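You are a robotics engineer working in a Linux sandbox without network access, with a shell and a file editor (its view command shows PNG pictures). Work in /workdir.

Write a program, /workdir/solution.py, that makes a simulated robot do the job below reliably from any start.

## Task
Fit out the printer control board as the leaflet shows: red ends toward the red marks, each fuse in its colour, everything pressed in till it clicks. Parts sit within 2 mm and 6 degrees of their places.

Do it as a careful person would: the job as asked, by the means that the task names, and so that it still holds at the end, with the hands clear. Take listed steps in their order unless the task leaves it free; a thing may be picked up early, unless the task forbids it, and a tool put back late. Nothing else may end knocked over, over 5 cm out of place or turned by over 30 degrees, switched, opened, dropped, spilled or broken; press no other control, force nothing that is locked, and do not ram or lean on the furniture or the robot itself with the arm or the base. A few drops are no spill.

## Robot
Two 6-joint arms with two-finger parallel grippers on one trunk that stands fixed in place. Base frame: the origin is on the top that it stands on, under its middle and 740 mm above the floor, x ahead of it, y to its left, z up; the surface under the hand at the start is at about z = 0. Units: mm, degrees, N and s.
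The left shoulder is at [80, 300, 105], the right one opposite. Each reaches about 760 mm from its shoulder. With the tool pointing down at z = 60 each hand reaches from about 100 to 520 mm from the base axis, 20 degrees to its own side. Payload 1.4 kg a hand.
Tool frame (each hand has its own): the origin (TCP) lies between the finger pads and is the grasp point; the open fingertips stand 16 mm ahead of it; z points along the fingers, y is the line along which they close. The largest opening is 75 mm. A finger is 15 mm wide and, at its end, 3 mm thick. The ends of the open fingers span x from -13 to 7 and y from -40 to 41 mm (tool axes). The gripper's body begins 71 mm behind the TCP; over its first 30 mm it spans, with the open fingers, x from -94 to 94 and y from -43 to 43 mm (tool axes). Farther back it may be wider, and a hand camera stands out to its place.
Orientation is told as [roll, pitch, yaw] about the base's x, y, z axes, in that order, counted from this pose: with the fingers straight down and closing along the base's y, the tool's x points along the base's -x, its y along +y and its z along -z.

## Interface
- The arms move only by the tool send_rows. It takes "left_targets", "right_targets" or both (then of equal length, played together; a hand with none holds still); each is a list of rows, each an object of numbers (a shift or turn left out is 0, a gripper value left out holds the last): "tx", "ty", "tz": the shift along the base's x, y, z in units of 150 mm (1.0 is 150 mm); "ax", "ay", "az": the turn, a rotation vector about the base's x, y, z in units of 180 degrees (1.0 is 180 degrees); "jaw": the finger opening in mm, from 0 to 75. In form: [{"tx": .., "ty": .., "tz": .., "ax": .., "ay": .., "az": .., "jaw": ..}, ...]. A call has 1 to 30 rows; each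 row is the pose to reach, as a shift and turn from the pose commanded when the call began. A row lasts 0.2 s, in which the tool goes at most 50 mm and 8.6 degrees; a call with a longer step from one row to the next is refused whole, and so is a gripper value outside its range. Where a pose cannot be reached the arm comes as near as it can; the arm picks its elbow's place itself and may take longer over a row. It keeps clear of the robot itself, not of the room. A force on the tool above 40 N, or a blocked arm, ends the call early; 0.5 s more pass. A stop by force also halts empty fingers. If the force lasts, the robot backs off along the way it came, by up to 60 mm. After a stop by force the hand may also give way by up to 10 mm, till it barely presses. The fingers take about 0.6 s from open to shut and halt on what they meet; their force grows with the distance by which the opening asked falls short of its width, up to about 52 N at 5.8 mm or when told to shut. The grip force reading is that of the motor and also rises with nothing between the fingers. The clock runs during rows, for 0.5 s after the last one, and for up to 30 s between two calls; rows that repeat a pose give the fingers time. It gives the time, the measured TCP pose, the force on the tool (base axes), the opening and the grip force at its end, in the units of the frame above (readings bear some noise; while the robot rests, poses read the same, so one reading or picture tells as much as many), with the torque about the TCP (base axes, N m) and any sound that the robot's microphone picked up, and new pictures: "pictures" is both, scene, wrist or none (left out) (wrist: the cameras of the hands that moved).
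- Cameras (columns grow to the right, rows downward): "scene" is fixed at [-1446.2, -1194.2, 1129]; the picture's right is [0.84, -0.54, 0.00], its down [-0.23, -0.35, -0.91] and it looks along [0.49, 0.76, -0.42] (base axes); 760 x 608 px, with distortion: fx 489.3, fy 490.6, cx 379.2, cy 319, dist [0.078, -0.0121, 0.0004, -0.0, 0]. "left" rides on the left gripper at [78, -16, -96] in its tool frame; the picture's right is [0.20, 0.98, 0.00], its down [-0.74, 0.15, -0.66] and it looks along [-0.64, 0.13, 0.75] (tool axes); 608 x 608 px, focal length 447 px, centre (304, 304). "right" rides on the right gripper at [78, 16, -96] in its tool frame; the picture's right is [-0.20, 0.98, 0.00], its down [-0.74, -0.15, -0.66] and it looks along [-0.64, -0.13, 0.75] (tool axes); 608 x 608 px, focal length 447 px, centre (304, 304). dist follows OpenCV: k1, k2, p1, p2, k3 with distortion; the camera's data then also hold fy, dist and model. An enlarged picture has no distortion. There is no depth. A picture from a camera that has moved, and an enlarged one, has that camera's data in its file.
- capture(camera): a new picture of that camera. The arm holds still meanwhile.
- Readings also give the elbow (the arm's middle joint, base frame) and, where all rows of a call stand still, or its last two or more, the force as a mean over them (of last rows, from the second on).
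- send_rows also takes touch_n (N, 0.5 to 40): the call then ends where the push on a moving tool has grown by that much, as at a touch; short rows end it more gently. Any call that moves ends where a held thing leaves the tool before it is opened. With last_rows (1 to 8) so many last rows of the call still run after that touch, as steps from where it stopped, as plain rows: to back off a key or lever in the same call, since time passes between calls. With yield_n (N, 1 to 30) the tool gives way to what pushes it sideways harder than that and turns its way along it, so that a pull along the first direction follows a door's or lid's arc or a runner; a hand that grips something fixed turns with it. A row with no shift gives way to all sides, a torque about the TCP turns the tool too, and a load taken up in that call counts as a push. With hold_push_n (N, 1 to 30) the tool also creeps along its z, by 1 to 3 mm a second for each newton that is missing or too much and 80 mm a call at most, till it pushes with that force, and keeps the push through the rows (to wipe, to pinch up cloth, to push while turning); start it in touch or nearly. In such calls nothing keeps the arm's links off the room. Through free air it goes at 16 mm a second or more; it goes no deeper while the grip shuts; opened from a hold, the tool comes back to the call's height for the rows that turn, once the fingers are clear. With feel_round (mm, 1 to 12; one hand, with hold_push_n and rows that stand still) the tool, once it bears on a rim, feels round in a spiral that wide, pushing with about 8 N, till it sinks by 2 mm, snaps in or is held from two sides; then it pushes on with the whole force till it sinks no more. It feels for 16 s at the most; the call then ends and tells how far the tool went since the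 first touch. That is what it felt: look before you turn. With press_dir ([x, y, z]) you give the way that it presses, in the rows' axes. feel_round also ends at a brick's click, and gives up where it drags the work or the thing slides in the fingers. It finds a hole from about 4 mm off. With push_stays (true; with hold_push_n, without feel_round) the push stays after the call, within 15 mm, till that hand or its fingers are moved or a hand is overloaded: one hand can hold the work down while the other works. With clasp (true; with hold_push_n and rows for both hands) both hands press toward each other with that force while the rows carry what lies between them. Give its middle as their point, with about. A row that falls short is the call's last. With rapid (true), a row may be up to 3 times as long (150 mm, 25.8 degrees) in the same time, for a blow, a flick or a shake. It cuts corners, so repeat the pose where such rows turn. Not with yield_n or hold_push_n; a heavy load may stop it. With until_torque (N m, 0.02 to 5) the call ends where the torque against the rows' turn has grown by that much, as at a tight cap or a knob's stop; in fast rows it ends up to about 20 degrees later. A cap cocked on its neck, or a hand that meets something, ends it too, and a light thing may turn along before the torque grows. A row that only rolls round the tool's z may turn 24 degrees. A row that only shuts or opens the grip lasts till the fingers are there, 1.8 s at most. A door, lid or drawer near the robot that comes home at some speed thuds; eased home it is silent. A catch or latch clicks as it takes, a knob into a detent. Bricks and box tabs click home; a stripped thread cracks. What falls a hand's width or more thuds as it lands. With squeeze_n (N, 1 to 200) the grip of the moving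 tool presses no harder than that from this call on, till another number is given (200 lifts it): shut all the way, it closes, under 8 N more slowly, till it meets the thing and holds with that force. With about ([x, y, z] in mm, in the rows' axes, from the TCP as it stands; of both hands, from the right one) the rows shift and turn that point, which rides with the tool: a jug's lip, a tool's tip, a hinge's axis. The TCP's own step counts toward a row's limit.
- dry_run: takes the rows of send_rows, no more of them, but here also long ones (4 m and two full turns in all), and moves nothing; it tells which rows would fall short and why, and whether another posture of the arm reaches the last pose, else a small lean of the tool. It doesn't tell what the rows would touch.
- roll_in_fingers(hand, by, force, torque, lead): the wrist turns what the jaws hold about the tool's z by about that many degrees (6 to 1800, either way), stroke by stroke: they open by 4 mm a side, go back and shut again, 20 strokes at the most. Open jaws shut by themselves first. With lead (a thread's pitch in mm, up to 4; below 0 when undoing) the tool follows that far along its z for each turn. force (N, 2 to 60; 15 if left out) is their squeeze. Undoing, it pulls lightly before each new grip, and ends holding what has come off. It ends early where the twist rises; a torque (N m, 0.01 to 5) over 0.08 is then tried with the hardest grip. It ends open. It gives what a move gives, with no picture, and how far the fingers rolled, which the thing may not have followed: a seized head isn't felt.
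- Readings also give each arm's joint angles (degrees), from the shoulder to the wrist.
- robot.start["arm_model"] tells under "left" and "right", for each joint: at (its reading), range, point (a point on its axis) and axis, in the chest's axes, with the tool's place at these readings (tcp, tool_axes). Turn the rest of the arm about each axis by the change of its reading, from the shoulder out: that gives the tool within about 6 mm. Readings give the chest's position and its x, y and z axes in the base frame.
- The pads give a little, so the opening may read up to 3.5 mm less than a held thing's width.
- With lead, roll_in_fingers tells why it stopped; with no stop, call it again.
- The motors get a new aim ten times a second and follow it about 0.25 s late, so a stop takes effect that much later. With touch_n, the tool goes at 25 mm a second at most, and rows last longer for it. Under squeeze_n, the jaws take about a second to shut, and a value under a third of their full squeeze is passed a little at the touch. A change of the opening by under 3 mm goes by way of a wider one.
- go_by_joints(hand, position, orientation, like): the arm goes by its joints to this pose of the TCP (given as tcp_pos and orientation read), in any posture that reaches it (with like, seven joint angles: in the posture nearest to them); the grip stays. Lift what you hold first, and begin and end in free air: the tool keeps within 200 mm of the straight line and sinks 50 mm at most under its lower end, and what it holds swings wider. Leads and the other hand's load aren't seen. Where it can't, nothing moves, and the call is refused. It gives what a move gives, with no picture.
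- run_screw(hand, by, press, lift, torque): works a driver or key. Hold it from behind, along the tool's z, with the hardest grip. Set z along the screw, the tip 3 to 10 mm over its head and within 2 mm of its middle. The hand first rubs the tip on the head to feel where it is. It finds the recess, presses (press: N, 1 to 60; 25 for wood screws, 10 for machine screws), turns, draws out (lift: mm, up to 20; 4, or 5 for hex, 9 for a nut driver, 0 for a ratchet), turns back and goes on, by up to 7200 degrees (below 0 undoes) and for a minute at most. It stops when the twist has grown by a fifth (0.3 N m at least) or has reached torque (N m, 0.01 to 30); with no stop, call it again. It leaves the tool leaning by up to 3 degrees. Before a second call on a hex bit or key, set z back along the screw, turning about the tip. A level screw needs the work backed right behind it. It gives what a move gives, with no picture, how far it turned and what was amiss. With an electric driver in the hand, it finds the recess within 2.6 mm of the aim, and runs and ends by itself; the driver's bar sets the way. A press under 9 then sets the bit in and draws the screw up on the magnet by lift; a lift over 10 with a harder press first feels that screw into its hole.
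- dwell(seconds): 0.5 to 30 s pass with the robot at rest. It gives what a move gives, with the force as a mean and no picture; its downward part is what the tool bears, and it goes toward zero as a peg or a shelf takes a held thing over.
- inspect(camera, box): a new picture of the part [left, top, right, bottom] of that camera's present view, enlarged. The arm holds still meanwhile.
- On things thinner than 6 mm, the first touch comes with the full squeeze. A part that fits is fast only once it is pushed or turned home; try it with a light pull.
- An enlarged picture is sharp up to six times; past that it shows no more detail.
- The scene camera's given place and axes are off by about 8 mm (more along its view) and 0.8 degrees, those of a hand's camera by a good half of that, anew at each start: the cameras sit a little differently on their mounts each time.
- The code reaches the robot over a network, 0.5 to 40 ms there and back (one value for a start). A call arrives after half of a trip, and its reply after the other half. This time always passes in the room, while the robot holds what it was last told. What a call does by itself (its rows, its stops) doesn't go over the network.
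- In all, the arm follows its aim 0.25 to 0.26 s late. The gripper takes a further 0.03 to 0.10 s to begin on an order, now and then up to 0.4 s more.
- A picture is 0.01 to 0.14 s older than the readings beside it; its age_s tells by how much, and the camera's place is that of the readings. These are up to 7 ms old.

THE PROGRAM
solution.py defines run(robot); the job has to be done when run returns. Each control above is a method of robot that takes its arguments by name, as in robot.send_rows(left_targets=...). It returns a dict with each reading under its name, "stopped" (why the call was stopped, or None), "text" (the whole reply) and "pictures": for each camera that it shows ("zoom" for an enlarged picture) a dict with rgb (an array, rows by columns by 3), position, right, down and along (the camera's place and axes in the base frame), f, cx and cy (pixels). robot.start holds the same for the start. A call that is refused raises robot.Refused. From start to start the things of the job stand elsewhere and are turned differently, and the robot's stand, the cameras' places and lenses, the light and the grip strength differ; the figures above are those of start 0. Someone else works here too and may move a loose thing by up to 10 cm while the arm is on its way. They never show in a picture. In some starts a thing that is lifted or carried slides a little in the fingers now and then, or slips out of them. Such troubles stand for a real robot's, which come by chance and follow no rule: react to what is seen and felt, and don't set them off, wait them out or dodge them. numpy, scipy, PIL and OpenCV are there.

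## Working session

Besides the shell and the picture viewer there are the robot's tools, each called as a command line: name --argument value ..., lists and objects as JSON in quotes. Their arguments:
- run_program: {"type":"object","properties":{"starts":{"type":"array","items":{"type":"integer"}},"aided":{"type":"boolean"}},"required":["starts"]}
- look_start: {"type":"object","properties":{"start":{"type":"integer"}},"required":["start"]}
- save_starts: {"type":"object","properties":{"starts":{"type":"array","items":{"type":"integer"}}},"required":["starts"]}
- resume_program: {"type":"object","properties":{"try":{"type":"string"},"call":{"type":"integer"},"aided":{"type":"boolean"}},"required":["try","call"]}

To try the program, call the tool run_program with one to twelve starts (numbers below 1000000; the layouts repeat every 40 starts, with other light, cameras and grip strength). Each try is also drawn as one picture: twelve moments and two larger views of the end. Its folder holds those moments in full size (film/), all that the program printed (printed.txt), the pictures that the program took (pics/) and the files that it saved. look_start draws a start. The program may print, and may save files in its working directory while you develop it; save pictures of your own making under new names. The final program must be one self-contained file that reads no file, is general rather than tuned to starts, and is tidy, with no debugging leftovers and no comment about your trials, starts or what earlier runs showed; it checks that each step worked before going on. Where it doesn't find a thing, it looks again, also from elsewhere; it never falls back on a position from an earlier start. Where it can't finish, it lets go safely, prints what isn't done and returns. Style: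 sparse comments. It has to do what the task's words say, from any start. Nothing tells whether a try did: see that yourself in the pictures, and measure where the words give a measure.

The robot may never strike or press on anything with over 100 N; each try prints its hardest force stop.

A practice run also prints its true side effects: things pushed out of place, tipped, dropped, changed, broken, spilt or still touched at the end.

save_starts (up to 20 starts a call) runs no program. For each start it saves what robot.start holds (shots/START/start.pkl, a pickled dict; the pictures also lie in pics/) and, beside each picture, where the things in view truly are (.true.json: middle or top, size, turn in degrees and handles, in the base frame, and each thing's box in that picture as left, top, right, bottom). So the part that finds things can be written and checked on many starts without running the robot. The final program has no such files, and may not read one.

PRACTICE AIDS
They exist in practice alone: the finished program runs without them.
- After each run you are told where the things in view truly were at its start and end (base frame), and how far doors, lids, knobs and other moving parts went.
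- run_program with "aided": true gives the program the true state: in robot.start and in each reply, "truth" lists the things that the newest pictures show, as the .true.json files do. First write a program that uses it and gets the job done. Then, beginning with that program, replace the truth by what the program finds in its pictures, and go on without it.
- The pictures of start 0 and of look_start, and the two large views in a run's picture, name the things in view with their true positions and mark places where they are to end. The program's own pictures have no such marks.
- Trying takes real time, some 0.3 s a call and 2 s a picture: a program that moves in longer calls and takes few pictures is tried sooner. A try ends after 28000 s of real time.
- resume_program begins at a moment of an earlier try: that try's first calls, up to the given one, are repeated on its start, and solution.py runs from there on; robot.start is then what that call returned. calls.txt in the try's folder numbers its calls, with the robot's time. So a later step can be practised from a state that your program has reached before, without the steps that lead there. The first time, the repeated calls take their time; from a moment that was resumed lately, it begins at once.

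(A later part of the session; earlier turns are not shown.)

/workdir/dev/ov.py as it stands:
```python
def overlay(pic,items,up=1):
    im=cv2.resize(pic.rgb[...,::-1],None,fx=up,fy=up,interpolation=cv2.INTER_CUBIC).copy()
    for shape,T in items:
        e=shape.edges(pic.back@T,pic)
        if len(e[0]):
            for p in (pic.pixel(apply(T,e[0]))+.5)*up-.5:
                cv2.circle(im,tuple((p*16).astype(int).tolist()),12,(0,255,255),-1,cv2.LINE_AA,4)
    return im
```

```bash
cd /workdir && cat src/c_parts.py src/d_kin.py src/e_arm.py
```

```text
# ---------------------------------------------------------------- the board and its parts
# A part's origin lies under the middle of its pins, its red end toward +y. The board's lies on the table.

PCB = 39.6
LEAN = np.radians(63)  # of the leaflet
SIDES = (-1, 1)


def pins(x, z0=0.0, height=6.0):
    return [box(GOLD, (0.6, 0.6, height), z0, s * x, (k - 3.5) * 2.54) for s in SIDES for k in range(8)]


def driver_boxes():
    return ([box(PALE, (15.3, 17.0, 1.6), 8.4, y=-1.65), box(RED, (15.5, 3.5, 1.8), 8.3, y=8.6, bevel=0.1),
             box(RED, (9.0, 3.6, 5.4), 10.0, y=8.6, bevel=0.4), box(BLUE, (10.3, 14.0, 3.2), 10.0, y=-1.0, bevel=0.1)]
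            + [box(BLUE, (0.95, 14.0, 8.8), 13.2, k * 2.34, -1.0, 0.15) for k in range(-2, 3)]
            + [box(DARK, (2.4, 20.2, 2.4), 6.0, s * 6.35) for s in SIDES] + pins(6.35))


def fuse_boxes(colour):
    return ([box(colour, (5.0, 19.1, 2.0), 17.0, bevel=0.4), box(colour, (3.9, 18.9, 10.5), 6.5, bevel=0.5)]
            + [box(PALE, (0.8, 5.15, 6.5), 0.0, y=s * 4.65) for s in SIDES])


def terminal_boxes():
    return ([box(GREEN, (20.3, 13.0, 15.0), 8.0, bevel=0.6), box(GREEN, (19.7, 7.6, 8.0), 0.0, bevel=0.3)]
            + [box(DARK, (3.2, 13.1, 4.0), 12.0, (k - 1.5) * 5.08) for k in range(4)]
            + [box(PALE, (3.1, 3.1, 0.1), 23.0, (k - 1.5) * 5.08) for k in range(4)])


def module_boxes():
    return ([box(DARK, (22.4, 23.4, 1.6), 8.4, y=-1.7), box(RED, (22.6, 3.5, 1.8), 8.3, y=11.75),
             box(PALE, (13.2, 18.0, 4.6), 10.0, y=-2.0, bevel=0.5)]
            + [box(DARK, (2.5, 20.3, 2.4), 6.0, s * 9.0) for s in SIDES] + pins(9.0))


def bridge_boxes():
    return ([box(TEAL, (206, 44, 4), 30, bevel=0.2)]
            + [box(TEAL, (14, 44, 30), 0, s * 96, bevel=0.2) for s in SIDES]
            + [box(DARK, (40, 40, 10), 34, s * 40, bevel=1.5) for s in SIDES])


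def board_boxes():
    boxes = [box(GREEN, (210, 104, 1.6), PCB - 1.6), box(DARK, (14, 14, 1.6), PCB, 11, -7),
             box(RED, (8.1, 22.1, 8.5), PCB, -78, -27, 0.2), box(BLUE, (8.1, 22.1, 8.5), PCB, -46, -27, 0.2)]
    for x, y, half, mark, ahead in [(k * 33, 22, 6.35, 18, 16.5) for k in range(-2, 3)] + [(74, -26, 9, 22, 18.6)]:
        boxes += [box(DARK, (5.2, 23.2, 8.5), PCB, x + s * half, y, 0.1) for s in SIDES]
        boxes += [box(RED, (mark, 5.6, 0.1), PCB, x, y + ahead)]
    boxes += [box(GREEN, (24.5, 12.5, 8.5), PCB, x, -30, 0.2) for x in (-8, 31)]
    boxes += [box(GOLD, (6, 6, 13), PCB, s * 96, 22, 2.9) for s in SIDES]
    return boxes + [box(NONE, (6, 6, 7), PCB, (k - 1.5) * 33, 45) for k in range(4)]


# ---------------------------------------------------------------- arm and gripper

LOW = np.array([-148.0, -88, 2, -88, 2, -118])
HIGH = np.array([173.0, 118, 175, 88, 178, 118])
PLAY = np.array([0.06, 0.15, 0.06, 0.2, 0.27, 0.3])  # how far each joint trails its command
AHEAD = np.array([[0.0, 0, 1], [0, 1, 0], [-1, 0, 0]])
UPPER, FORE, WRIST, HAND = 264.0, np.array([245.05, 0, 60.05]), 74.0, np.array([166.3, 0, -44.0])
# Cross-sections of a finger in tool axes: z, least and greatest x, inner and outer face.
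FINGER = np.array([[16, -5, 4.4, 0, 1.2], [14.5, -7.6, 6.1, 0, 2.5], [-10.4, -29.4, 5.2, 0.55, 7.6],
                   [-25, -38.9, 5.6, 1.8, 13.3], [-45, -43.5, 4.9, 3, 22.3], [-54, -63, 5, 3.5, 25],
                   [-62, -95, 5, 3.5, 26]])


def spin(axis, degrees):
    a = np.radians(degrees)
    R = np.zeros(np.shape(a) + (3, 3))
    i, j = (axis + 1) % 3, (axis + 2) % 3
    R[..., axis, axis] = 1
    R[..., i, i] = R[..., j, j] = np.cos(a)
    R[..., j, i], R[..., i, j] = np.sin(a), -np.sin(a)
    return R


def links(side, q):
    """Tool poses and the places of shoulder, elbow and both wrist joints, for rows of joint angles."""
    q = np.moveaxis(np.asarray(q, float), -1, 0)
    base = spin(2, -side * q[0])
    shoulder = np.array([60.0, 300.0 * side, 105.1]) + base @ (20 * X)
    elbow = shoulder + base @ spin(1, q[1]) @ (UPPER * Z)
    wrist = elbow + base @ spin(1, q[1] + q[2] - 90) @ FORE
    R = base @ spin(1, q[1] + q[2] + q[3] - 90)
    knuckle = wrist + R @ (WRIST * X)
    R = R @ spin(2, side * (q[4] - 90)) @ spin(0, -side * q[5])
    T = np.zeros(R.shape[:-2] + (4, 4))
    T[..., :3, :3], T[..., :3, 3], T[..., 3, 3] = R @ AHEAD, knuckle + R @ HAND, 1
    return T, np.stack([shoulder, elbow, wrist, knuckle], -2)


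def joints(side, T):
    """Joint angles for tool poses, and how many degrees they stay inside their ranges."""
    R = T[..., :3, :3] @ AHEAD.T
    w = T[..., :3, 3] - R @ HAND - [60.0, 300.0 * side, 105.1]
    turn = np.degrees(np.arctan2(w[..., 1], w[..., 0]))
    M = spin(2, -turn) @ R
    pitch = np.arctan2(-M[..., 2, 0], M[..., 0, 0])
    r = np.hypot(w[..., 0], w[..., 1]) - 20 - WRIST * np.cos(pitch)
    z = w[..., 2] + WRIST * np.sin(pitch)
    fore = np.linalg.norm(FORE)
    stretch = (r * r + z * z - UPPER ** 2 - fore ** 2) / (2 * UPPER * fore)
    bend = np.arccos(np.clip(stretch, -1, 1))
    q2 = np.degrees(np.arctan2(r, z) - np.arctan2(fore * np.sin(bend), UPPER + fore * np.cos(bend)))
    q3 = np.degrees(bend + np.arctan2(FORE[2], FORE[0]))
    q = np.stack([-side * turn, q2, q3, np.degrees(pitch) + 90 - q2 - q3,
                  90 + side * np.degrees(np.arcsin(np.clip(M[..., 1, 0], -1, 1))),
                  -side * np.degrees(np.arctan2(-M[..., 1, 2], M[..., 1, 1]))], -1)
    return q, np.minimum(np.minimum(q - LOW, HIGH - q).min(-1), np.degrees(bend) - 15)


def finger_outlines(pic, tool, opening, sections=FINGER):
    """Convex outlines in the picture that together cover both fingers of a tool posed in the camera."""
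    outlines = []
    for s in SIDES:
        corners = [[[x, s * (opening / 2 + y), z] for x in (x0, x1) for y in (inner, outer)]
                   for z, x0, x1, inner, outer in sections]
        uv = pic.project(apply(tool, corners)).astype(np.float32)
        outlines += [cv2.convexHull(uv[k:k + 2].reshape(-1, 2))[:, 0] for k in range(len(uv) - 1)]
    return outlines


def find_mount(pics, mount, opening):
    """The camera's true pose in the tool frame, from the outline of the dark, open fingers."""
    light = cv2.GaussianBlur(np.max([p.rgb.max(2) for p in pics], 0).astype(np.float32), (0, 0), 0.7)
    level = cv2.threshold(light.astype(np.uint8), 0, 1, cv2.THRESH_OTSU)[0]
    dark = cv2.morphologyEx((light < 0.85 * level).astype(np.uint8), cv2.MORPH_OPEN, np.ones((3, 3)))
    edge = np.vstack([c[:, 0] for c in cv2.findContours(dark, cv2.RETR_LIST, cv2.CHAIN_APPROX_NONE)[0]])
    edge = edge[(edge[:, 1] > 150) & (edge[:, 1] < 380) & (edge[:, 0] > 8) & (edge[:, 0] < 600)][::2]
    slope = np.dstack([cv2.Sobel(light, cv2.CV_32F, 1, 0), cv2.Sobel(light, cv2.CV_32F, 0, 1)])
    across, ts = unit(slope[edge[:, 1], edge[:, 0]]), np.arange(-3, 3.1, 0.25)
    w = np.linalg.norm(sample(slope, edge[:, None] + ts[:, None] * across[:, None]), axis=2) ** 4 + 1e-9
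    edge = edge + across * (w @ ts / w.sum(1))[:, None]

    def misfit(shift, points=edge):
        outside = []
        for outline in finger_outlines(pics[0], inv(shifted(mount, shift)), opening, FINGER[:5]):
            normal = unit(np.roll(outline, -1, 0) - outline)[:, ::-1] * [1, -1]
            outside.append((points @ normal.T - (outline * normal).sum(1)).max(1))
        return np.min(outside, 0)

    shift = min(np.array(list(itertools.product(range(-15, 16, 5), range(-8, 9, 4), range(-18, 19, 6))), float),
                key=lambda t: np.minimum(np.abs(misfit(t, edge[::5])), 8).sum())
    for scale in (5, 2, 0.7):
        shift = least_squares(misfit, shift, loss="cauchy", f_scale=scale,
                              jac=lambda t: np.array([misfit(t + 0.02 * e) - misfit(t) for e in np.eye(3)]).T / 0.02).x
    return shifted(mount, shift), int((np.abs(misfit(shift)) < 1.5).sum())


class Picture:
    """A hand camera's picture. Its pose follows the arm's calibration."""

    def __init__(self, data, arm):
        self.rgb, self.size = np.ascontiguousarray(data["rgb"]), len(data["rgb"])
        self.f, self.c = float(data["f"]), np.array([data["cx"], data["cy"]], float) - 0.5
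        self.arm, self.angles, self.opening = arm, arm.angles, arm.opening

    @property
    def T(self):
        return self.arm.placed(tuple(self.angles))[0]

    @property
    def back(self):
        return self.arm.placed(tuple(self.angles))[1]

    @cached_property
    def smooth(self):
        return cv2.GaussianBlur(self.rgb * self.arm.balance, (0, 0), 0.7)

    @cached_property
    def maps(self):
        return colour_maps(self.smooth)

    @cached_property
    def hidden(self):
        mask = np.zeros((self.size, self.size), np.uint8)
        for outline in finger_outlines(self, inv(self.arm.mount), self.opening):
            cv2.fillConvexPoly(mask, outline.clip(-1e5, 1e5).round().astype(np.int32), 1)
        mask[max(0, int(self.c[1] + 0.32 * self.f)):] = 1
        return grow(mask, 1 + self.f / 400)

    def trim(self):
        """Free what can be computed again."""
        for name in ("smooth", "maps", "hidden"):
            self.__dict__.pop(name, None)

    def project(self, points):
        return self.f * points[..., :2] / np.maximum(points[..., 2:], 1.0) + self.c

    def pixel(self, points):
        return self.project(apply(self.back, points))

    def ray(self, uv):
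        uv = np.asarray(uv, float)
        return unit(np.concatenate([(uv - self.c) / self.f, np.ones(uv.shape[:-1] + (1,))], -1))

    def point(self, uv, z):
        """Where the rays through pixels come down to a height."""
        d = self.ray(uv) @ self.T[:3, :3].T
        return self.T[:3, 3] + d * (z - self.T[2, 3]) / np.minimum(d[..., 2:], -0.05)

    def sees(self, uv, border=3):
        ok = ((uv > border) & (uv < self.size - 1 - border)).all(-1)
        at = uv[ok].round().astype(int)
        ok[ok] = self.hidden[at[:, 1], at[:, 0]] == 0
        return ok

    def drawing(self, shape, T):
        return shape.draw(self.back @ T, self.project, self.size)

    def hide(self, shape, T):
        self.hidden |= grow(self.drawing(shape, T) > 0, 1 + self.f / 400)


def grow(mask, radius):
    return cv2.dilate(mask.astype(np.uint8), np.ones((2 * int(radius) + 1,) * 2))


class Arm:
    """One arm with its camera. Poses are true ones: the readings with the joints' offsets added."""

    def __init__(self, robot, name):
        self.robot, self.name, self.side = robot, name, 1 if name == "left" else -1
        self.base = np.array([60.0, 300.0 * self.side, 0.0])
        self.lag, self.balance = np.zeros(6), np.ones(3, np.float32)
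        self.held, self.grip, self.clicked = None, None, False
        self.read(robot.start)
        camera = robot.start["pictures"][name]
        self.seat = inv(self.reading) @ pose(frame(camera["right"], camera["down"], camera["along"]), camera["position"])
        self.adjust(np.zeros(9))

    def adjust(self, errors):
        """Take on six joint offsets and the camera's turn on its seat."""
        self.errors, self.offsets, self.mount = errors, errors[:6], self.seat @ pose(rot(errors[6:]))

        @lru_cache(64)
        def placed(angles):
            T = links(self.side, angles + self.offsets)[0] @ self.mount
            return T, inv(T)

        self.placed = placed

    def read(self, reply):
        R = Rotation.from_euler("xyz", reply[self.name + "_orientation"], degrees=True).as_matrix() @ DOWN
        self.reading = pose(R, reply[self.name + "_tcp_pos"])
        self.angles = joints(self.side, self.reading)[0]
        self.force = np.array(reply[self.name + "_ft_force"], float)
        self.opening = float(reply[self.name + "_grip_width"])
        self.stopped = reply.get("stopped")
        self.clicked |= bool(re.search(r"heard:.*(snap|click)", reply.get("text", "")))

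    @property
    def T(self):
        return self.tool(self.angles)

    def tool(self, q):
        return links(self.side, q + self.offsets)[0]

    def solve(self, T):
        """Joint readings for tool poses, and how many degrees they stay inside their ranges."""
        q = joints(self.side, T)[0] - self.offsets
        return q, np.minimum(np.minimum(q - LOW, HIGH - q).min(-1), q[..., 2] - 27)

    def play(self, path, jaw=None, **options):
        """Send readings to reach, one a row. Tells whether they all ran."""
        origin = self.reading
        for first in range(0, len(path), 30):
            rows = []
            for T in path[first:first + 30]:
                values = np.r_[(T[:3, 3] - origin[:3, 3]) / 150, rotvec(T[:3, :3] @ origin[:3, :3].T) / 180]
                rows.append(dict(zip(("tx", "ty", "tz", "ax", "ay", "az"), values.tolist())))
                if jaw is not None:
                    rows[-1]["jaw"] = float(np.clip(jaw, 0, 75))
            self.read(self.robot.send_rows(**{self.name + "_targets": rows}, **options))
            if self.stopped:
                self.lag = np.zeros(6)
                return False
            origin = T
        self.lag = np.clip(self.lag + joints(self.side, origin)[0] - self.angles, -PLAY, PLAY)
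        return True

    def line(self, goal, step=25.0, **options):
        """Move the tool straight to a pose, allowing for the joints' friction."""
        q = self.solve(goal)[0]
        q = q + ramp(np.abs(q - self.angles), 0.03, 0.15) * (np.sign(q - self.angles) * PLAY - self.lag)
        goal = links(self.side, q.clip(LOW + 0.3, HIGH - 0.3))[0]
        far, turn = gap(self.reading, goal)
        n = int(max(far / step, turn / 6)) + 1
        return self.play([blend(self.reading, goal, (k + 1) / n) for k in range(n)], **options)

    def swing(self, stops, **options):
        """Move through rows of joint readings."""
        path, q, s = [], self.angles, np.linspace(0, 1, 41)
        for goal in stops:
            fine = links(self.side, q + s[:, None] * (goal - q))[0]
            rows = np.cumsum([0] + [max(far / 40, turn / 7.5, 1e-6) for far, turn in map(gap, fine, fine[1:])])
            marks = np.interp(np.linspace(0, rows[-1], int(rows[-1]) + 2)[1:], rows, s)
            path += list(links(self.side, q + marks[:, None] * (goal - q))[0])
            q = goal
        return self.play(path, **options)

    def jaws(self, opening):
        return self.play([self.reading], jaw=opening)

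    def look(self):
        return Picture(self.robot.capture(camera=self.name)["pictures"][self.name], self)

    def zoom(self, point, radius):
        """An enlarged picture of what lies within a radius of a point."""
        p = apply(inv(self.T @ self.mount), point)
        half = int(np.clip(447 * radius / max(p[2], 1), 51, 304))
        u, v = np.clip(304 + 447 * p[:2] / max(p[2], 1), half, 608 - half).astype(int).tolist()
        reply = self.robot.inspect(camera=self.name, box=[u - half, v - half, u + half, v + half])
        return Picture(reply["pictures"]["zoom"], self)
```

```bash
cd /workdir && cat src/f_find.py src/g_grip.py
```

```text
# ---------------------------------------------------------------- finding things in pictures

Sight = namedtuple("Sight", "T spread found")
BOARD = Shape(board_boxes(), 1.5)
FACES = [-Z, X, -X, Y, -Y, Z]
SLANTS = [unit(np.array(d, float)) for d in itertools.product((-1, 0, 1), repeat=3) if np.abs(d).sum() > 1]


def doubt(T, shift, turn, axes=np.eye(3)):
    """Covariance, in a thing's own axes, of shifts and turns along other axes."""
    R = np.kron(np.eye(2), axes.T @ T[:3, :3])
    return R.T @ np.diag(np.r_[shift * np.ones(3), turn * np.ones(3)] ** 2) @ R


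def white_balance(pics):
    """The gains that make the commonest colour, the mat's, grey."""
    rgb = np.vstack([pic.rgb[:400:6, ::6].reshape(-1, 3) for pic in pics]).astype(np.float32)
    logs = np.log(rgb[(rgb.min(1) > 70) & (rgb.max(1) < 245)])
    logs -= logs.mean(1, keepdims=True)
    cast = np.zeros(3, np.float32)
    for width in (0.25, 0.15, 0.1, 0.06):
        cast = np.median(logs[np.linalg.norm(logs - cast, axis=1) < width], 0)
    return np.exp(-cast)


def blobs(pic, mask, height):
    """The connected patches of a mask: pixels, area in square mm, and place at a height."""
    count, labels, stats, middles = cv2.connectedComponentsWithStats(mask.astype(np.uint8))
    for k in range(1, count):
        if stats[k, cv2.CC_STAT_AREA] >= 12:
            point = pic.point(middles[k], height)
            depth = apply(pic.back, point)[2]
            if depth < 750:
                yield labels == k, stats[k, cv2.CC_STAT_AREA] * (depth / pic.f) ** 2, point


def coloured(pic, *colours):
    return (pic.maps[list(colours)].max(0) > 128) & (pic.hidden == 0)


def best_fits(shape, pic, patch, poses, count, reaches, shift, turn):
    """Score poses by colour, refine the best few that differ, and give them with their merits."""
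    chosen, results = [], []
    for _, _, T in sorted(map(patch.slide, poses), key=lambda t: -t[0]):
        if len(chosen) < count and all(gap(T, other)[1] > 35 for other in chosen):
            chosen.append(T)
            sight = Sight(*fit(shape, T, [pic], reaches, T, doubt(T, shift, turn)))
            score, share, _ = patch.slide(sight.T)
            results.append((max(score, 0) * sight.found, share, sight))
    return results


def spot_board(pics, slack=1.0):
    """The board in the picture that shows it best, or None."""
    best = None
    for pic in pics:
        for _, area, point in blobs(pic, coloured(pic, GREEN), PCB):
            if area > 4500:
                poses = [pose(rot(yaw * Z), point * [1, 1, 0]) for yaw in range(0, 360, 8)]
                for merit, share, sight in best_fits(BOARD, pic, Patch(pic, BOARD, point, 70), poses, 2,
                                                     (9, 6, 4, 3, 2, 1.5, 1.2), (30, 30, 3 * slack), (slack, slack, 10)):
                    if sight.found > 0.5 and share > 0.3 and (best is None or merit > best[0]):
                        best = merit, sight.T
        pic.trim()


def level(T, z=0.0):
    return pose(rot(heading(T) * Z), [T[0, 3], T[1, 3], z])


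def calibrate(arms, views, board):
    """Set the joint offsets and camera turns with which all views show one level board.

    A view is a picture, the board's pose in its camera, and that pose's covariance. Gives the
    board's pose and how far (mm) each view is left from it."""
    size = np.tile([1.2, 0.8, 0.8, 2.0, 1.5, 2.2, 0.35, 0.35, 0.35], 2)
    floor = np.diag(np.square([0.5, 0.5, 0.5, 0.12, 0.12, 0.12]))
    weights = [np.linalg.cholesky(np.linalg.inv(spread + floor)).T for _, _, spread in views]

    def misses(x):
        for arm, errors in zip(arms, x[:18].reshape(2, 9)):
            arm.adjust(errors.copy())
        T = pose(rot(x[20] * Z), [x[18], x[19], 0])
        return T, [offset(T, pic.T @ seen, BOARD.centre) for pic, seen, _ in views]

    def misfit(x):
        return np.concatenate([x[:18] / size] + [w @ m for w, m in zip(weights, misses(x)[1])])

    x = np.r_[arms[0].errors, arms[1].errors, board[:2, 3], heading(board)]
    x = least_squares(misfit, least_squares(misfit, x, loss="soft_l1").x, loss="cauchy", f_scale=3).x
    T, left = misses(x)
    return T, np.linalg.norm(np.array(left)[:, :3], axis=1)


def spot_leaflet(pics):
    """The pose of the middle of the leaflet's foot, from the lowest row of its green figures."""
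    figures = [(153, 72, 32), (51, 72, 18), (-50, 86, 14), (-155, 74, 18)]
    marks = [(u + 32 * i, v + half * j, 1) for u, v, half in figures for i in (-1, 0, 1) for j in (-1, 0, 1)]
    marks += [(u + 32 * i, v + (half + 22) * j, -1) for u, v, half in figures for i in (-1, 0, 1) for j in (-1, 1)]
    marks += [(u, v, -1) for u in (212, 101, 0, -103, -212) for v in (55, 90)]
    u, v, sign = np.array(marks, float).T
    points = np.c_[v * np.cos(LEAN), u, v * np.sin(LEAN)]
    inks = []
    for pic in pics:
        r, g, _ = cv2.split(cv2.blur(pic.rgb, (7, 7)) * pic.arm.balance)
        ink = (ramp((g - r) / (g + r + 10), 0.02, 0.07) - 0.2) * (pic.hidden == 0)
        inks.append(cv2.copyMakeBorder(ink[1:-1, 1:-1], 1, 1, 1, 1, cv2.BORDER_CONSTANT, value=0))
    best = np.array([480.0, 0, 0])
    for span, step in (((120, 360, 12), (10, 15, 4)), ((12, 18, 4), (3, 3, 1))):
        grid = best + np.array(list(itertools.product(*(np.arange(-a, a + 1, b) for a, b in zip(span, step)))))
        placed = points @ spin(2, -grid[:, 2]) + (grid * [1, 1, 0])[:, None]
        best = grid[sum(sample(ink, pic.pixel(placed).clip(-9, 999)) @ sign for pic, ink in zip(pics, inks)).argmax()]
    return pose(rot(best[2] * Z), best * [1, 1, 0])


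def spot_trays(pics):
    """The poses of the pink trays, their long sides along y."""
    x, y = np.meshgrid(np.arange(0, 700, 2.0), np.arange(-800, 800, 2.0))
    ground, votes = np.dstack([x, y, 0 * x + 12]), 0 * x
    for pic in pics:
        uv = pic.pixel(ground).clip(-9, 999)
        votes += (sample(pic.maps[PINK], uv) - 100.0) * pic.sees(uv)
        pic.trim()
    mask = cv2.morphologyEx((votes > 0).astype(np.uint8), cv2.MORPH_OPEN, np.ones((5, 5)))
    mask = cv2.morphologyEx(mask, cv2.MORPH_CLOSE, np.ones((35, 35)))
    trays = []
    for outline in cv2.findContours(mask, cv2.RETR_EXTERNAL, cv2.CHAIN_APPROX_SIMPLE)[0]:
        if cv2.contourArea(outline) > 6000:
            (u, v), _, yaw = cv2.minAreaRect(outline)
            trays.append(pose(rot(((yaw + 45) % 90 - 45) * Z), [2 * u, 2 * v - 800, 0]))
    return trays


def resting(shape, down, yaw, floor, point):
    """The pose in which a shape lies on a floor with one of its directions down, its middle over a point."""
    R = rot(yaw * Z) @ turn_onto(down, -Z)
    middle = R @ shape.centre
    return pose(R, [point[0] - middle[0], point[1] - middle[1], floor - (shape.corners @ R[2]).min()])


def recognise(kinds, pic, point, floor, slack):
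    """Which of the kinds lies near a point, and how; or None."""
    results, uv = [], pic.pixel(point)
    for downs, step in ((FACES, 15), (SLANTS, 20)):
        for kind in kinds:
            shape, poses = kind.shape, []
            for down in (d for d in downs if not kind.symmetric or d[0] + 0.1 * d[1] >= 0):
                height = apply(resting(shape, down, 0, floor, point), shape.centre)[2]
                poses += [resting(shape, down, yaw, floor, pic.point(uv, height)) for yaw in range(0, 360, step)]
            patch = Patch(pic, shape, point, slack)
            results += [(*r, kind) for r in best_fits(shape, pic, patch, poses, 4, kind.reaches, (9, 9, 2.5), 15)]
        _, share, sight, kind = max(results, key=lambda r: r[0])
        if sight.found > 0.7 and share > 0.55:
            break
    return (kind, sight) if sight.found > 0.45 and share > 0.35 else None


def loose_patches(pic, known):
    """Places of small coloured patches that known shapes don't account for, with the kinds' colours in them."""
    expected = np.zeros_like(pic.hidden)
    for shape, T in known:
        expected = np.maximum(expected, pic.drawing(shape, T))
    masks = {c: coloured(pic, c) & (grow(expected == c, 6) == 0) for c in (RED, BLUE)}
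    masks[GREEN] = coloured(pic, GREEN) & (grow(expected > 0, 6) == 0)
    whole = cv2.morphologyEx(np.any(list(masks.values()), 0).astype(np.uint8), cv2.MORPH_CLOSE, np.ones((7, 7)))
    for pixels, area, point in blobs(pic, whole, 12):
        if 25 < area < 900:
            yield point, {c for c, mask in masks.items() if (mask & pixels).sum() > 0.1 * pixels.sum()}


# ---------------------------------------------------------------- clearances and grips
# A solid is six outward planes. Spheres are rows of x, y, z and radius.

def block(low, high):
    return np.c_[np.vstack([np.eye(3), -np.eye(3)]), np.r_[-np.array(high, float), low]]


def blocks(boxes, T=np.eye(4), spare=0.0):
    """The solids of posed boxes, with some mm to spare at their sides."""
    more = np.array([spare, spare, 0]) @ np.abs(T[:3, :3])
    return [block(b[:3] - b[3:6] - more, b[:3] + b[3:6] + more) @ inv(T) for b in np.array(boxes, float)]


def distances(points, solids):
    planes = np.array(solids, np.float32).transpose(1, 0, 2).reshape(-1, 4)
    d = planes[:, :3] @ points.reshape(-1, 3).T.astype(np.float32) + planes[:, 3:]
    return d.reshape(6, len(solids), -1).max(0)


def clearance(spheres, solids, enough=40.0):
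    """For each set of spheres, its least distance from the solids."""
    solids, least = np.array(solids), []
    for part in np.array_split(spheres, len(spheres) // 24 + 1):
        low, high = part[..., :3].min((0, 1), initial=1e4), part[..., :3].max((0, 1), initial=-1e4)
        nearest = solids[..., :3] @ (low + high) / 2 + solids[..., 3] - np.abs(solids[..., :3]) @ (high - low) / 2
        near = nearest.max(1) < enough + spheres[..., 3].max(initial=0)
        if len(part) and near.any():
            least += list((distances(part[..., :3], solids[near]).min(0).reshape(len(part), -1) - part[..., 3]).min(1))
        else:
            least += [enough] * len(part)
    return np.minimum(least, enough)


def hand_cover():
    """Spheres over the shut hand, each with the side to which it opens."""
    rows = []
    for z in (16, 14.5, 10, 5, -1, -8, -16, -25, -35, -45, -54, -62):
        x0, x1, inner, outer = (np.interp(-z, -FINGER[:, 0], FINGER[:, k]) for k in range(1, 5))
        places = [(x, outer) for x in np.linspace(x0, x1, int((x1 - x0) / (9 - 0.17 * z)) + 2)]
        rows += [[x, s * y, z, 0.05 * (16 - z), s] for s in SIDES for x, y in places + [(x0, inner), (x1, inner)]]
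    rows += [[x, y, -88, 22, 0] for x in (-78, -44, -10) for y in (-36, -12, 12, 36)]
    rows += [[82, s * 14, -104, 28, 0] for s in SIDES] + [[40, 0, -118, 26, 0]]
    return np.array(rows + [[-44, 0, z, 40, 0] for z in (-125, -165)])


COVER = hand_cover()


def hand_spheres(T, opening, load=np.zeros((0, 5))):
    """The spheres of the hand and its load, for tool poses with their openings."""
    cover = np.vstack([COVER, load])
    local = cover[:, :3] + (np.ones(len(T)) * opening)[:, None, None] / 2 * cover[:, 4:] * Y
    points = local @ T[:, :3, :3].transpose(0, 2, 1) + T[:, None, :3, 3]
    return np.concatenate([points, np.broadcast_to(cover[:, 3:4], points.shape[:2] + (1,))], 2)


def link_spheres(places):
    """The spheres of wrist and forearm, for rows of joint places."""
    points = np.array([[0, 0, 0, 1], [0, 0, 1, 0], [0, 0.25, 0.75, 0], [0, 0.5, 0.5, 0]]) @ places
    return np.concatenate([points, np.full(points.shape[:2] + (1,), 45.0)], 2)


def hand_solids(T, least, most):
    """The room that a hand takes while its opening lies between two values."""
    solids = [block((-97, -55, -102), (10, 55, -64)), block((30, -38, -130), (108, 38, -80)),
              block((-80, -36, -215), (30, 36, -100))]
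    for s, (a, b) in itertools.product(SIDES, zip(FINGER, FINGER[1:])):
        planes = [[0, 0, 1, -a[0]], [0, 0, -1, b[0]]]
        for k, normal, sign, base in ((1, -X, -1, 0), (2, X, 1, 0), (3, -s * Y, -1, least / 2), (4, s * Y, 1, most / 2)):
            slope = sign * (b[k] - a[k]) / (b[0] - a[0])
            planes.append(np.r_[normal - slope * Z, slope * a[0] - sign * (a[k] + base)] / np.hypot(1, slope))
        solids.append(np.array(planes))
    return [solid @ inv(T) for solid in solids]


def grips_at(tip, way, across):
    """Tool poses that close along an axis with the fingertips reaching a point, at various leans."""
    corners = np.array([[x, 0, z] for z, x0, x1, _, _ in FINGER[:2] for x in (x0, x1)])
    for lean, s in itertools.product((0, 12, -12, 24, -24, 36, -36, 46, -46), SIDES):
        R = rot(lean * across) @ frame(np.cross(s * across, way), s * across, way)
        depth = corners @ R.T @ way
        weight = np.exp(depth / 2.5)
        lead = R @ (weight @ corners / weight.sum())
        yield lean, pose(R, tip - lead - way * (depth.max() - lead @ way))


class Kind:
    """A kind of part: its shape, its seats on the board, and the grips that hold it.

    A site is: where the fingertips reach, the way they point, the axis and the width they close
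    on, how much it is disliked, and whether it is so shallow that the tips go down to the table."""

    def __init__(self, name, boxes, colour, seats, lift, depth, symmetric, rests, sites):
        self.name, self.colour, self.depth, self.symmetric, self.rests = name, colour, depth, symmetric, rests
        self.boxes = [b for b in boxes if b[6] != GOLD]
        self.large = max(b[3] for b in boxes) > 50
        self.shape = shape = Shape(boxes, 2.0 if self.large else 0.7)
        self.reaches = (9, 6, 4, 3, 2, 1.2) if self.large else (2.5, 2, 1.5, 1, 0.6)
        self.bounds = [(*shape.centre, *(shape.high - shape.low) / 2)]
        self.seats = [pose(p=(x, y, PCB + lift)) for x, y in seats]
        self.turns = [np.eye(4), pose(rot(180 * Z))][:1 + symmetric]
        rows = [(G, width, dislike + (lean / 30) ** 2 * (1.2 if shallow else 0.4), shallow)
                for tip, way, across, width, dislike, shallow in sites
                for lean, G in grips_at(np.array(tip, float), way, across)]
        grips, widths, costs, shallow = map(np.array, zip(*rows))
        ok = clearance(hand_spheres(grips, widths) * [1, 1, 1, 0], blocks(self.boxes)) > -0.3
        self.grips, self.widths, self.costs, self.shallow = grips[ok], widths[ok], costs[ok], shallow[ok]

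    def passing(self, grip, width):
        """How awkward it is to pass the part from a grip to each grip of the other hand."""
        cost = np.full(len(self.grips), np.inf)
        some = self.grips[:, :3, 2] @ grip[:3, 2] < 0.45
        grips, widths, giver = self.grips[some], self.widths[some], hand_solids(grip, width, width + 6)
        room = np.minimum(*(clearance(hand_spheres(grips, widths + more), giver) for more in (0, 9)))
        cost[some] = np.where(room > 1.0, 2 * ramp(room, 4, 1) + self.costs[some], np.inf)
        return cost

    @cached_property
    def passes(self):
        return np.array([self.passing(grip, width) for grip, width in zip(self.grips, self.widths)])


def both(*sites):
    """Sites together with their images under a half turn about z."""
    half = np.array([-1, -1, 1])
    return list(sites) + [(tip * half, way * half, *rest) for tip, way, *rest in sites]


def make_kinds():
    driver = [((0, -1, 11.5), -Z, X, 10.3, 0, False), ((0, -1, 15.5), -Z, X, 10.3, 0.7, False),
              ((0, -1, 16.4), -Z, Y, 14, 1.5, False), ((0, 0, 7.4), -Z, Y, 20.6, 2.5, False),
              ((0, 0, 13), Z, Y, 20.6, 1, False), ((0, 0, 11), Z, X, 15.5, 1, False)]
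    driver += both(((-2, 0, 8), -X, Y, 20.6, 0.5, False), ((0, -2, 7), -Y, X, 15.5, 1, False),
                   ((-2, 0, 11), -X, Z, 22, 4, False), ((0, -2, 11), -Y, Z, 22, 4, False))
    fuse = [((0, 0, 11.5), -Z, X, 5, 0, False), ((0, 0, 14.5), -Z, X, 5, 0.7, False),
            ((0, 0, 11.5), -Z, Y, 19.1, 1, False), ((0, 0, 12), Z, Y, 19.1, 1, False), ((0, 0, 12), Z, X, 5, 1, False)]
    fuse += both(((-1, 0, 7), -X, Y, 19.1, 0, True), ((-1, 0, 12), -X, Y, 19.1, 0.3, True),
                 ((0, 0, 6), -Y, X, 5, 1, False), ((0, 0, 12), -Y, X, 5, 1, False), ((-1, 0, 9.5), -X, Z, 19, 4, True))
    terminal = [((0, 0, z), -Z, axis, width, cost + (z > 15) / 2, False)
                for z in (13, 17) for axis, width, cost in ((Y, 13.1, 0), (X, 20.3, 0.3))]
    terminal += [((0, 0, 15), Z, Y, 13.1, 1, False), ((0, 0, 15), Z, X, 20.3, 1, False)]
    terminal += both(((0, -2, 9), -Y, X, 20.3, 0.5, False), ((-2, 0, 9), -X, Y, 13.1, 0.5, False),
                     ((0, -2, 11.5), -Y, Z, 23.1, 3, False), ((-2, 0, 11.5), -X, Z, 23.1, 3, False))
    module = [((0, -2, 10.8), -Z, X, 13.2, 0.5, False), ((0, -2, 10.8), -Z, Y, 18, 0.7, False),
              ((0, 0, 6.9), -Z, X, 22.6, 0.3, False), ((0, 0, 6.9), -Z, Y, 27, 0.5, False),
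              ((0, 0, 12), Z, X, 22.6, 1, False), ((0, 0, 12), Z, Y, 27, 1, False)]
    module += both(((0, 0, 7), -X, Y, 27, 1, False), ((0, 0, 7), -Y, X, 22.6, 1, False),
                   ((0, 0, 7.3), -X, Z, 14.6, 4, False), ((0, 0, 7.3), -Y, Z, 14.6, 4, False))
    bridge = [((0, 0, 20), -Z, Y, 44, 0, False)]
    bridge += both(((70, 0, 42), Z, Y, 44, 3, False), ((74, 0, 32), -Y, Z, 4, 3, False), ((-74, 0, 32), -Y, Z, 4, 3, False))
    return [Kind("stepper driver", driver_boxes(), BLUE, [(k * 33, 22) for k in range(-2, 3)], 2.5, 6, False,
                 [-Z, X, -X], driver),
            Kind("blue fuse", fuse_boxes(BLUE), BLUE, [(-46, -27)], 2, 6.5, True, [X, -X], fuse),
            Kind("red fuse", fuse_boxes(RED), RED, [(-78, -27)], 2, 6.5, True, [X, -X], fuse),
            Kind("terminal block", terminal_boxes(), GREEN, [(-8, -30), (31, -30)], 0.5, 8, True, [-Z, Y, -Y], terminal),
            Kind("wireless module", module_boxes(), RED, [(74, -26)], 2.5, 6, False, [-Z], module),
            Kind("fan bridge", bridge_boxes(), TEAL, [(0, 22)], 0, 12, True, [-Z], bridge)]
```

```bash
cd /workdir && cat src/h_world.py src/i_plan.py; cat dev/mk.sh dev/lib.py dev/r_survey.py
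```

```text
# ---------------------------------------------------------------- what stands on the bench

TRAY_FLOOR = 6.0


class Thing:
    """A loose part. Its kind and pose are None till it has been seen from close by."""

    def __init__(self, point, colours):
        self.point, self.colours, self.kind, self.sight, self.tries = point, set(colours), None, None, 0

    def seen(self, kind, sight):
        self.kind, self.sight, self.point = kind, sight, apply(sight.T, kind.shape.centre)

    def solids(self):
        if self.kind:
            return blocks(self.kind.boxes if self.kind.large else self.kind.bounds, self.sight.T, 2.5)
        x, y, _ = self.point
        reach, height = (100, 55) if TEAL in self.colours else (15, 30)
        return [block((x - reach, y - reach, 0), (x + reach, y + reach, height))]


class World:
    def __init__(self):
        self.board, self.leaflet, self.trays, self.things = None, None, [], []
        self.seated, self.shape = [], BOARD

    def free_seats(self, kind):
        taken = [T[:3, 3] for other, T in self.seated if other is kind]
        return [seat for seat in kind.seats if all(np.linalg.norm(seat[:3, 3] - p) > 1 for p in taken)]

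    def set_seated(self, seated):
        """Note which parts sit on the board; they become part of its shape."""
        self.seated = seated
        self.shape = Shape(board_boxes() + [(*apply(T, b[:3]), *b[3:]) for kind, T in seated for b in kind.boxes], 1.5)

    def floor(self, point):
        inside = any((np.abs(apply(inv(T), point)[:2]) < [110, 145]).all() for T in self.trays)
        if (np.abs(apply(inv(self.board), point)[:2]) < [105, 55]).all():
            return PCB + 4
        return TRAY_FLOOR * inside

    def stand(self):
        """The leaflet on its stand."""
        wedge = block((-5, -218, 0), (300, 218, 275))
        wedge[5] = [-np.sin(LEAN), 0, np.cos(LEAN), -6]
        return wedge @ inv(self.leaflet)

    def solids(self, without=None):
        """Everything in the way. Beyond the things of the job the bench is taken to be cluttered."""
        places = [T[:3, 3] + s * 145 * Y for T in self.trays for s in SIDES] + [t.point for t in self.things]
        ys = [p[1] for p in places] + [-300, 300]
        solids = [block((-999, -1500, -99), (1500, 1500, 0)), self.stand(),
                  block((self.leaflet[0, 3] + 190, -1500, 0), (1500, 1500, 999)),
                  block((-999, max(ys) + 75, 0), (999, 1500, 60)), block((-999, -1500, 0), (999, min(ys) - 75, 80)),
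                  block((-55, -50, 0), (52, 50, 50)), block((-120, -36, 0), (36, 36, 700))]
        for s in SIDES:
            solids += blocks([box(NONE, (90, 90, 150), 0, 60, 300 * s), box(NONE, (76, 204, 4), 0, 60, 300 * s)])
        for T in self.trays:
            rims = [box(PINK, (4, 290, 13), 0, s * 108) for s in SIDES] + [box(PINK, (220, 4, 13), 0, y=s * 143) for s in SIDES]
            nests = [box(PINK, (24, w, 11), 0, -50, 100 - 50 * k) for k, w in enumerate((8, 8, 14, 14, 26))]
            if T[1, 3] > max(other[1, 3] for other in self.trays) - 1 and T[1, 3] > 0:
                nests = [box(PINK, (24, 24, 11), 0, 45 - 90 * (k % 2), 90 - 45 * k) for k in range(5)]
            solids += blocks([box(PINK, (220, 290, TRAY_FLOOR), 0)], T) + blocks(rims + nests, T, 1.5)
        solids += blocks([box(NONE, (215, 115, PCB - 1), 0)], self.board, 2.5)
        solids += blocks([b for b in board_boxes() if b[5] > 0.5], self.board)
        for kind, T in self.seated:
            solids += blocks(kind.boxes if kind.large else kind.bounds, self.board @ T)
        return solids + [solid for thing in self.things if thing is not without for solid in thing.solids()]

    def note(self, pics):
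        """Add the coloured patches in pictures that are no known thing."""
        groups = []
        for pic in pics:
            bridges = [(t.kind.shape, t.sight.T) for t in self.things if t.kind and t.kind.large]
            patches = list(loose_patches(pic, [(self.shape, self.board)] + bridges))
            patches += [(point, {TEAL}) for _, area, point in blobs(pic, coloured(pic, TEAL), 30)
                        if area > 700 and self.floor(point) < PCB]
            for point, colours in patches:
                ray = point + np.linspace(0, 0.6, 12)[:, None] * (pic.T[:3, 3] - point)
                if point[0] < 40 or distances(ray, [self.stand()]).min() < 2:
                    continue
                near = [g for g in groups if (TEAL in g[0][1]) == (TEAL in colours)
                        and np.linalg.norm(g[0][0] - point) < (200 if TEAL in colours else 24)]
                if near:
                    near[0].append((point, colours))
                else:
                    groups.append([(point, colours)])
            pic.trim()
        for group in groups:
            thing = Thing(np.mean([p for p, _ in group], 0), set.union(*(c for _, c in group)))
            reach = 100 if TEAL in thing.colours else 20
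            if not any((TEAL in t.colours) == (TEAL in thing.colours) and np.linalg.norm((t.point - thing.point)[:2]) < reach
                       for t in self.things):
                self.things.append(thing)


# ---------------------------------------------------------------- planning

PARK = np.array([-35.0, -25, 100, 80, 90, 0])
LEANS = np.array([rot(lean * rot(way * Z) @ X) @ rot(yaw * Z) @ DOWN for lean in (0, 14, 28, 42)
                  for way in range(0, 360, 45 if lean else 360) for yaw in range(0, 360, 15)])


def poses(R, p):
    T = np.zeros(R.shape[:-2] + (4, 4))
    T[..., :3, :3], T[..., :3, 3], T[..., 3, 3] = R, p, 1
    return T


def raised(T, height):
    return poses(T[..., :3, :3], T[..., :3, 3] + height * Z)


def eased(arm, T):
    """The pose, leant toward or away from the arm's base as little as it takes to be in reach."""
    axis = np.cross(unit(T[:3, 3] - arm.base), Z)
    options = np.array([turned(T, rot(axis * lean), T[:3, 3]) for lean in sorted(range(-30, 50, 2), key=abs)])
    return options[np.minimum(arm.solve(options)[1], 2).argmax()]


def body(arm):
    """The solids of an arm as it stands."""
    T, places = links(arm.side, arm.angles + arm.offsets)
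    solids = hand_solids(T, arm.opening, arm.opening)
    for a, b in zip(places, places[1:]):
        solids.append(block((-45, -45, -45), (45, 45, np.linalg.norm(b - a) + 45)) @ inv(pose(turn_onto(Z, b - a), a)))
    return solids


def room(arm, q, solids, opening):
    """The clearance of an arm and what it holds, for rows of joint readings."""
    T, places = links(arm.side, q + arm.offsets)
    load = np.zeros((0, 5))
    if arm.held:
        shape = arm.held.kind.shape
        grid = itertools.product(*(np.linspace(a, b, int((b - a) / 25) + 2) for a, b in zip(shape.low, shape.high)))
        load = np.array([[*apply(arm.held.T, p), 0, 0] for p in grid])
    return clearance(np.hstack([hand_spheres(T, opening, load), link_spheres(places)]), solids)


def find_way(arm, goal, solids, opening):
    """The stops on a clear way by the joints to a goal."""
    def above(q, height):
        higher, margin = arm.solve(eased(arm, raised(arm.tool(q), height)))
        return higher if margin > 0 and abs(higher[5] - q[5]) < 90 else q

    def tucked(q):
        return np.r_[np.clip(q[0], -60, 25), PARK[1:5], q[5]]

    start = arm.angles
    first, last = room(arm, np.array([start, goal]), solids, opening)
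    best = None
    for stops in ([], [above(goal, 50)], [above(start, 50)], [above(start, 50), above(goal, 50)],
                  [above(start, 110), above(goal, 110)], [above(start, 50), tucked(goal), above(goal, 50)],
                  [above(start, 50), tucked(start), above(goal, 50)], [tucked(start), tucked(goal)],
                  [above(start, 80), tucked(start), tucked(goal), above(goal, 80)]):
        knots = [start] + stops + [goal]
        q = np.vstack([np.linspace(a, b, int(np.abs(b - a).max() / 3) + 2) for a, b in zip(knots, knots[1:])])
        gone = np.r_[0, np.linalg.norm(np.diff(arm.tool(q)[:, :3, 3], axis=0), axis=1).cumsum()]
        wanted = np.minimum(20, np.minimum(first + 0.15 * gone, last + 0.15 * (gone[-1] - gone)))
        spare = (room(arm, q, solids, opening) - wanted).min()
        if best is None or spare > best[0]:
            best = spare, knots[1:]
        if spare > -1.5:
            break
    return best[1]


def viewpoints(arm, point, distance, solids, spare=20):
    """Joint readings from which the camera has a clear view of a point, and the ways in which it then looks."""
    T = poses(LEANS, point - LEANS @ apply(arm.mount, distance * unit(np.array([0, -0.28, 1]))))
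    q, margin = arm.solve(T)
    eyes = (T @ arm.mount)[:, :3, 3]
    ok = (margin > 5) & (q[:, 1] > -50) & (eyes[:, 2] - point[2] > 0.7 * distance)
    q, eyes = q[ok], eyes[ok]
    line = point + np.linspace(30 / distance, 1, 12)[:, None] * (eyes - point)[:, None]
    ok = (room(arm, q, solids, 75) > spare) & (clearance(np.dstack([line, np.full(line.shape[:2], 6)]), solids) > 0)
    return q[ok], unit(point - eyes[ok])


def strain(arm, T, opening, stroke, solids, slack=0.0):
    """The cost of tool poses that are entered by a stroke from above; infinite if out of reach or blocked."""
    cost = np.full(len(T), np.inf)
    k = np.flatnonzero((T[:, 2, 2] < -0.6) & (np.abs(T[:, 2, 1]) < 0.65))
    q, margin = arm.solve(T[k])
    margin = np.minimum(margin, arm.solve(raised(T[k], stroke))[1])
    ok = margin > 1.5
    k, q, margin = k[ok], q[ok], margin[ok]
    hand = hand_spheres(raised(T, np.reshape(slack, (-1, 1)))[k], opening[k])
    free = clearance(np.hstack([hand, link_spheres(links(arm.side, q)[1])]), solids, 5)
    cost[k] = np.where(free > 0, ramp(margin, 10, 1.5) + ramp(free, 2.5, 0) + 3 * T[k, 2, 1] ** 2, np.inf)
    return cost


def picking(arms, kind, T, solids):
    """The cost of taking a part up, by arm and grip."""
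    return np.array([strain(arm, T @ kind.grips, kind.widths + 8, 14, solids, 2.5 * kind.shallow) + kind.costs
                     for arm in arms])


def free_spots(world, solids):
    """Clear places on the mat or in a tray, those between the arms first."""
    points = np.array([[x, y, world.floor(np.array([x, y, 0.0]))] for x in range(140, 460, 20) for y in range(-340, 341, 20)])
    points = points[points[:, 2] < PCB]
    ring = np.array([[r * np.cos(a), r * np.sin(a), 4] for r in (8, 20) for a in np.radians(range(0, 360, 30))])
    flat = distances(points[:, None] + ring, solids).min(0).reshape(len(points), -1).min(1) > 2
    points = points[flat]
    merit = np.minimum(distances(points + 45 * Z, solids).min(0), 45) - 0.05 * np.hypot(points[:, 0] - 280, points[:, 1])
    spots = []
    for point in points[np.argsort(-merit)]:
        if len(spots) < 12 and all(np.linalg.norm(point - other) > 75 for other in spots):
            spots.append(point)
    return spots


class Routes:
    """For each arm and grip of a part, the cost of getting it seated and the next step on that way.

    The steps are to seat it, to pass it to the other hand, or to put it down for a new grip. A part
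    that is in the hand adds its true grip, last in the row."""

    def __init__(self, world, arms, kind, solids, held=None):
        self.world, self.arms, self.kind, self.solids, self.held = world, arms, kind, solids, held
        self.grips, self.widths, self.costs, self.shallow = kind.grips, kind.widths, kind.costs, kind.shallow
        if held:
            self.grips, self.widths = np.vstack([kind.grips, [inv(held.T)]]), np.r_[kind.widths, kind.widths[held.grip]]
            self.costs, self.shallow = np.r_[kind.costs, kind.costs[held.grip]], np.r_[kind.shallow, kind.shallow[held.grip]]
        self.value = np.full((2, len(self.grips)), np.inf)
        self.steps = np.empty(self.value.shape, object)
        for seat in (seat @ turn for seat in world.free_seats(kind) for turn in kind.turns):
            cost = [strain(arm, world.board @ seat @ self.grips, self.widths + 5, kind.depth + 5, solids) for arm in arms]
            self.offer(cost + self.costs, lambda a, g: ("seat", seat))

    def offer(self, cost, step):
        for a, g in zip(*np.nonzero(cost < self.value)):
            self.value[a, g], self.steps[a, g] = cost[a, g], step(a, g)

    @cached_property
    def stations(self):
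        """Poses in which the part could be put down, and the cost of each arm and grip there."""
        kind, places, costs = self.kind, [], []
        for spot in free_spots(self.world, self.solids):
            T = np.array([resting(kind.shape, down, yaw, spot[2], spot) for down in kind.rests for yaw in range(0, 360, 30)])
            if kind.large:
                line = np.c_[np.linspace(-90, 90, 10), np.zeros(10), np.full(10, 32)]
                T = T[clearance(np.array([np.c_[apply(P, line), np.full(10, 30)] for P in T]), self.solids) > 0]
            tools, n = (T[:, None] @ self.grips).reshape(-1, 4, 4), len(T)
            cost = [strain(arm, tools, np.tile(self.widths + 8, n), 14, self.solids, 2.5 * np.tile(self.shallow, n))
                    for arm in self.arms]
            places += list(T)
            costs.append(np.reshape(cost, (2, n, len(self.grips))))
        places = np.reshape(places, (-1, 4, 4))
        return places, np.concatenate(costs, 1) + (places[:, 2, 2] < 0.9)[:, None]

    def by_table(self):
        places, costs = self.stations
        if len(places):
            again = (costs + (self.costs + self.value)[:, None])[..., :len(self.kind.grips)].min((0, 2))
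            total = costs + again[:, None] + 4
            self.offer(total.min(1), lambda a, g: ("put", places[total[a, :, g].argmin()]))

    def by_hand(self):
        passes = self.kind.passes
        if self.held:
            passes = np.vstack([passes, self.kind.passing(self.grips[-1], self.widths[-1])])
        total = passes + self.value[::-1, None, :passes.shape[1]] + 6
        self.offer(total.min(2), lambda a, g: ("pass", total[a, g].argmin()))

    def best(self, start):
        """The index of the cheapest whole way, given the costs of starting by arm and grip; or None."""
        for widen, enough in ((self.by_table, 4.5), (self.by_hand, 6.5), (self.by_table, 10), (self.by_hand, 12)):
            if (start + self.value).min() < enough:
                break
            widen()
        total = start + self.value
        return np.unravel_index(total.argmin(), total.shape) if np.isfinite(total.min()) else None


def meeting(world, giver, given, taker, taken, solids):
    """A pose of a part in the air at which two arms can both hold it by their grips; or None."""
    rng = np.random.default_rng(0)
    F = poses(Rotation.random(40000, rng).as_matrix(), rng.uniform([200, -200, 80], [420, 200, 240], (40000, 3)))
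    F = F[((F @ given)[:, 2, 2] < 0.3) & ((F @ taken)[:, 2, 2] < 0.3)]
    hands, back = ((giver, given), (taker, taken)), pose(p=-50 * Z)
    margin = np.min([arm.solve(F @ grip @ step)[1] for arm, grip in hands for step in (np.eye(4), back)], 0)
    over = (np.abs(apply(inv(world.board), F[:, :3, 3])[:, :2]) < [125, 75]).all(1)
    merit = np.minimum(margin, 25) - 0.1 * F[:, 2, 3] - 8 * over
    for k in [k for k in np.argsort(-merit) if margin[k] > 4][:400]:
        q = [arm.solve(np.array([F[k] @ grip, F[k] @ grip @ back]))[0] for arm, grip in hands]
        a, b = (link_spheres(links(arm.side, angles[:1])[1])[0, :, :3] for (arm, _), angles in zip(hands, q))
        if (np.linalg.norm(a[:, None] - b, axis=2).min() > 130
                and min(room(arm, angles, solids, 35).min() for (arm, _), angles in zip(hands, q)) > 25):
            return F[k]
    return None
#!/bin/bash
# usage: mk.sh [extra files]  -> solution.py
cd /workdir; cat src/[a-z]_*.py "$@" > solution.py; python -c "import ast;ast.parse(open('solution.py').read())"
import glob,pickle,json,sys,time,copy,types
exec(''.join(open(f).read() for f in sorted(glob.glob('/workdir/src/[a-z]_*.py'))))
from mont import mont
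np.set_printoptions(precision=2,suppress=True,linewidth=180)
exec(open('/workdir/dev/ov.py').read())
class Fake:
    def __init__(s,start): s.start=start
def start_of(n): return pickle.load(open(f'/workdir/shots/{n}/start.pkl','rb'))
def tfrom(t):
    R=rot([0,0,t['yaw']]); return pose(R,[t['centre'][0],t['centre'][1],0])
KIND={'stepper driver':'driver','red fuse':'red fuse','blue fuse':'blue fuse','terminal block':'terminal','wireless module':'module','fan bridge':'bridge'}
def survey_file(n): return sorted(glob.glob(f'/workdir/runs/02[2-6]_start{n}/survey.pkl'))[-1]
def truth(n):
    try: return json.load(open(f'/workdir/dev/truth/{n}.json'))
    except FileNotFoundError: pass
    out=[]
    for t in pickle.load(open(survey_file(n),'rb'))['truth']:
        if not any(o['name']==t['name'] and np.linalg.norm(np.subtract(o['centre'],t['centre']))<4 for o in out): out.append(t)
    json.dump(out,open(f'/workdir/dev/truth/{n}.json','w')); return out
def load_survey(n):
    d=pickle.load(open(survey_file(n),'rb')); s=d['start']
    A={h:Arm(Fake(s),h) for h in('left','right')}; pics=[]
    for h,q,o,p in d['pics']:
        a=A[h]; a.angles,a.opening=q,o; p['rgb']=cv2.imdecode(p['rgb'],1); pics.append(Picture(p,a))
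    for a in A.values(): a.balance=white_balance([p for p in pics if p.arm is a])
    return A,pics
def load_cal(n):
    A,pics=load_survey(n); c=pickle.load(open(f'/workdir/dev/truth/cal{n}.pkl','rb'))
    for h,a in A.items(): a.seat=c[h][0]; a.adjust(c[h][1])
    return A,pics,c['B']
def tr(n,name): return [t for t in truth(n) if t['name']==name]

import pickle
SURVEY = np.array([[-15,-15,105,85,45,70],[-15,0,90,85,45,70],[15,15,60,85,62,110],[30,-45,105,85,75,110],[-45,-30,120,55,45,110],
 [-60,0,90,70,45,110],[-60,-30,90,85,75,110],[-75,-30,120,85,75,110],[0,-45,120,85,135,-110],[0,0,90,85,135,-110]],float)
PARK=np.array([-30,-25,100,80,90,0.])
def run(robot):
    A=[Arm(robot,n) for n in ('left','right')]; L=[]; truth=list(robot.start['truth'])
    for a in A: a.swing([PARK])
    for a in A:
        for q in SURVEY:
            if not a.swing([q]): print('stopped',a.name,q,a.stopped)
            r=robot.capture(camera=a.name); d=dict(r['pictures'][a.name]); d['rgb']=cv2.imencode('.png',d['rgb'])[1]
            L.append((a.name,a.angles,a.opening,d)); truth+=r['truth']
        a.swing([PARK])
    pickle.dump(dict(start={k:({c:{a:b for a,b in p.items() if a!='rgb'} for c,p in v.items()} if k=='pictures' else v) for k,v in robot.start.items()},pics=L,truth=truth),open('survey.pkl','wb'))
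```

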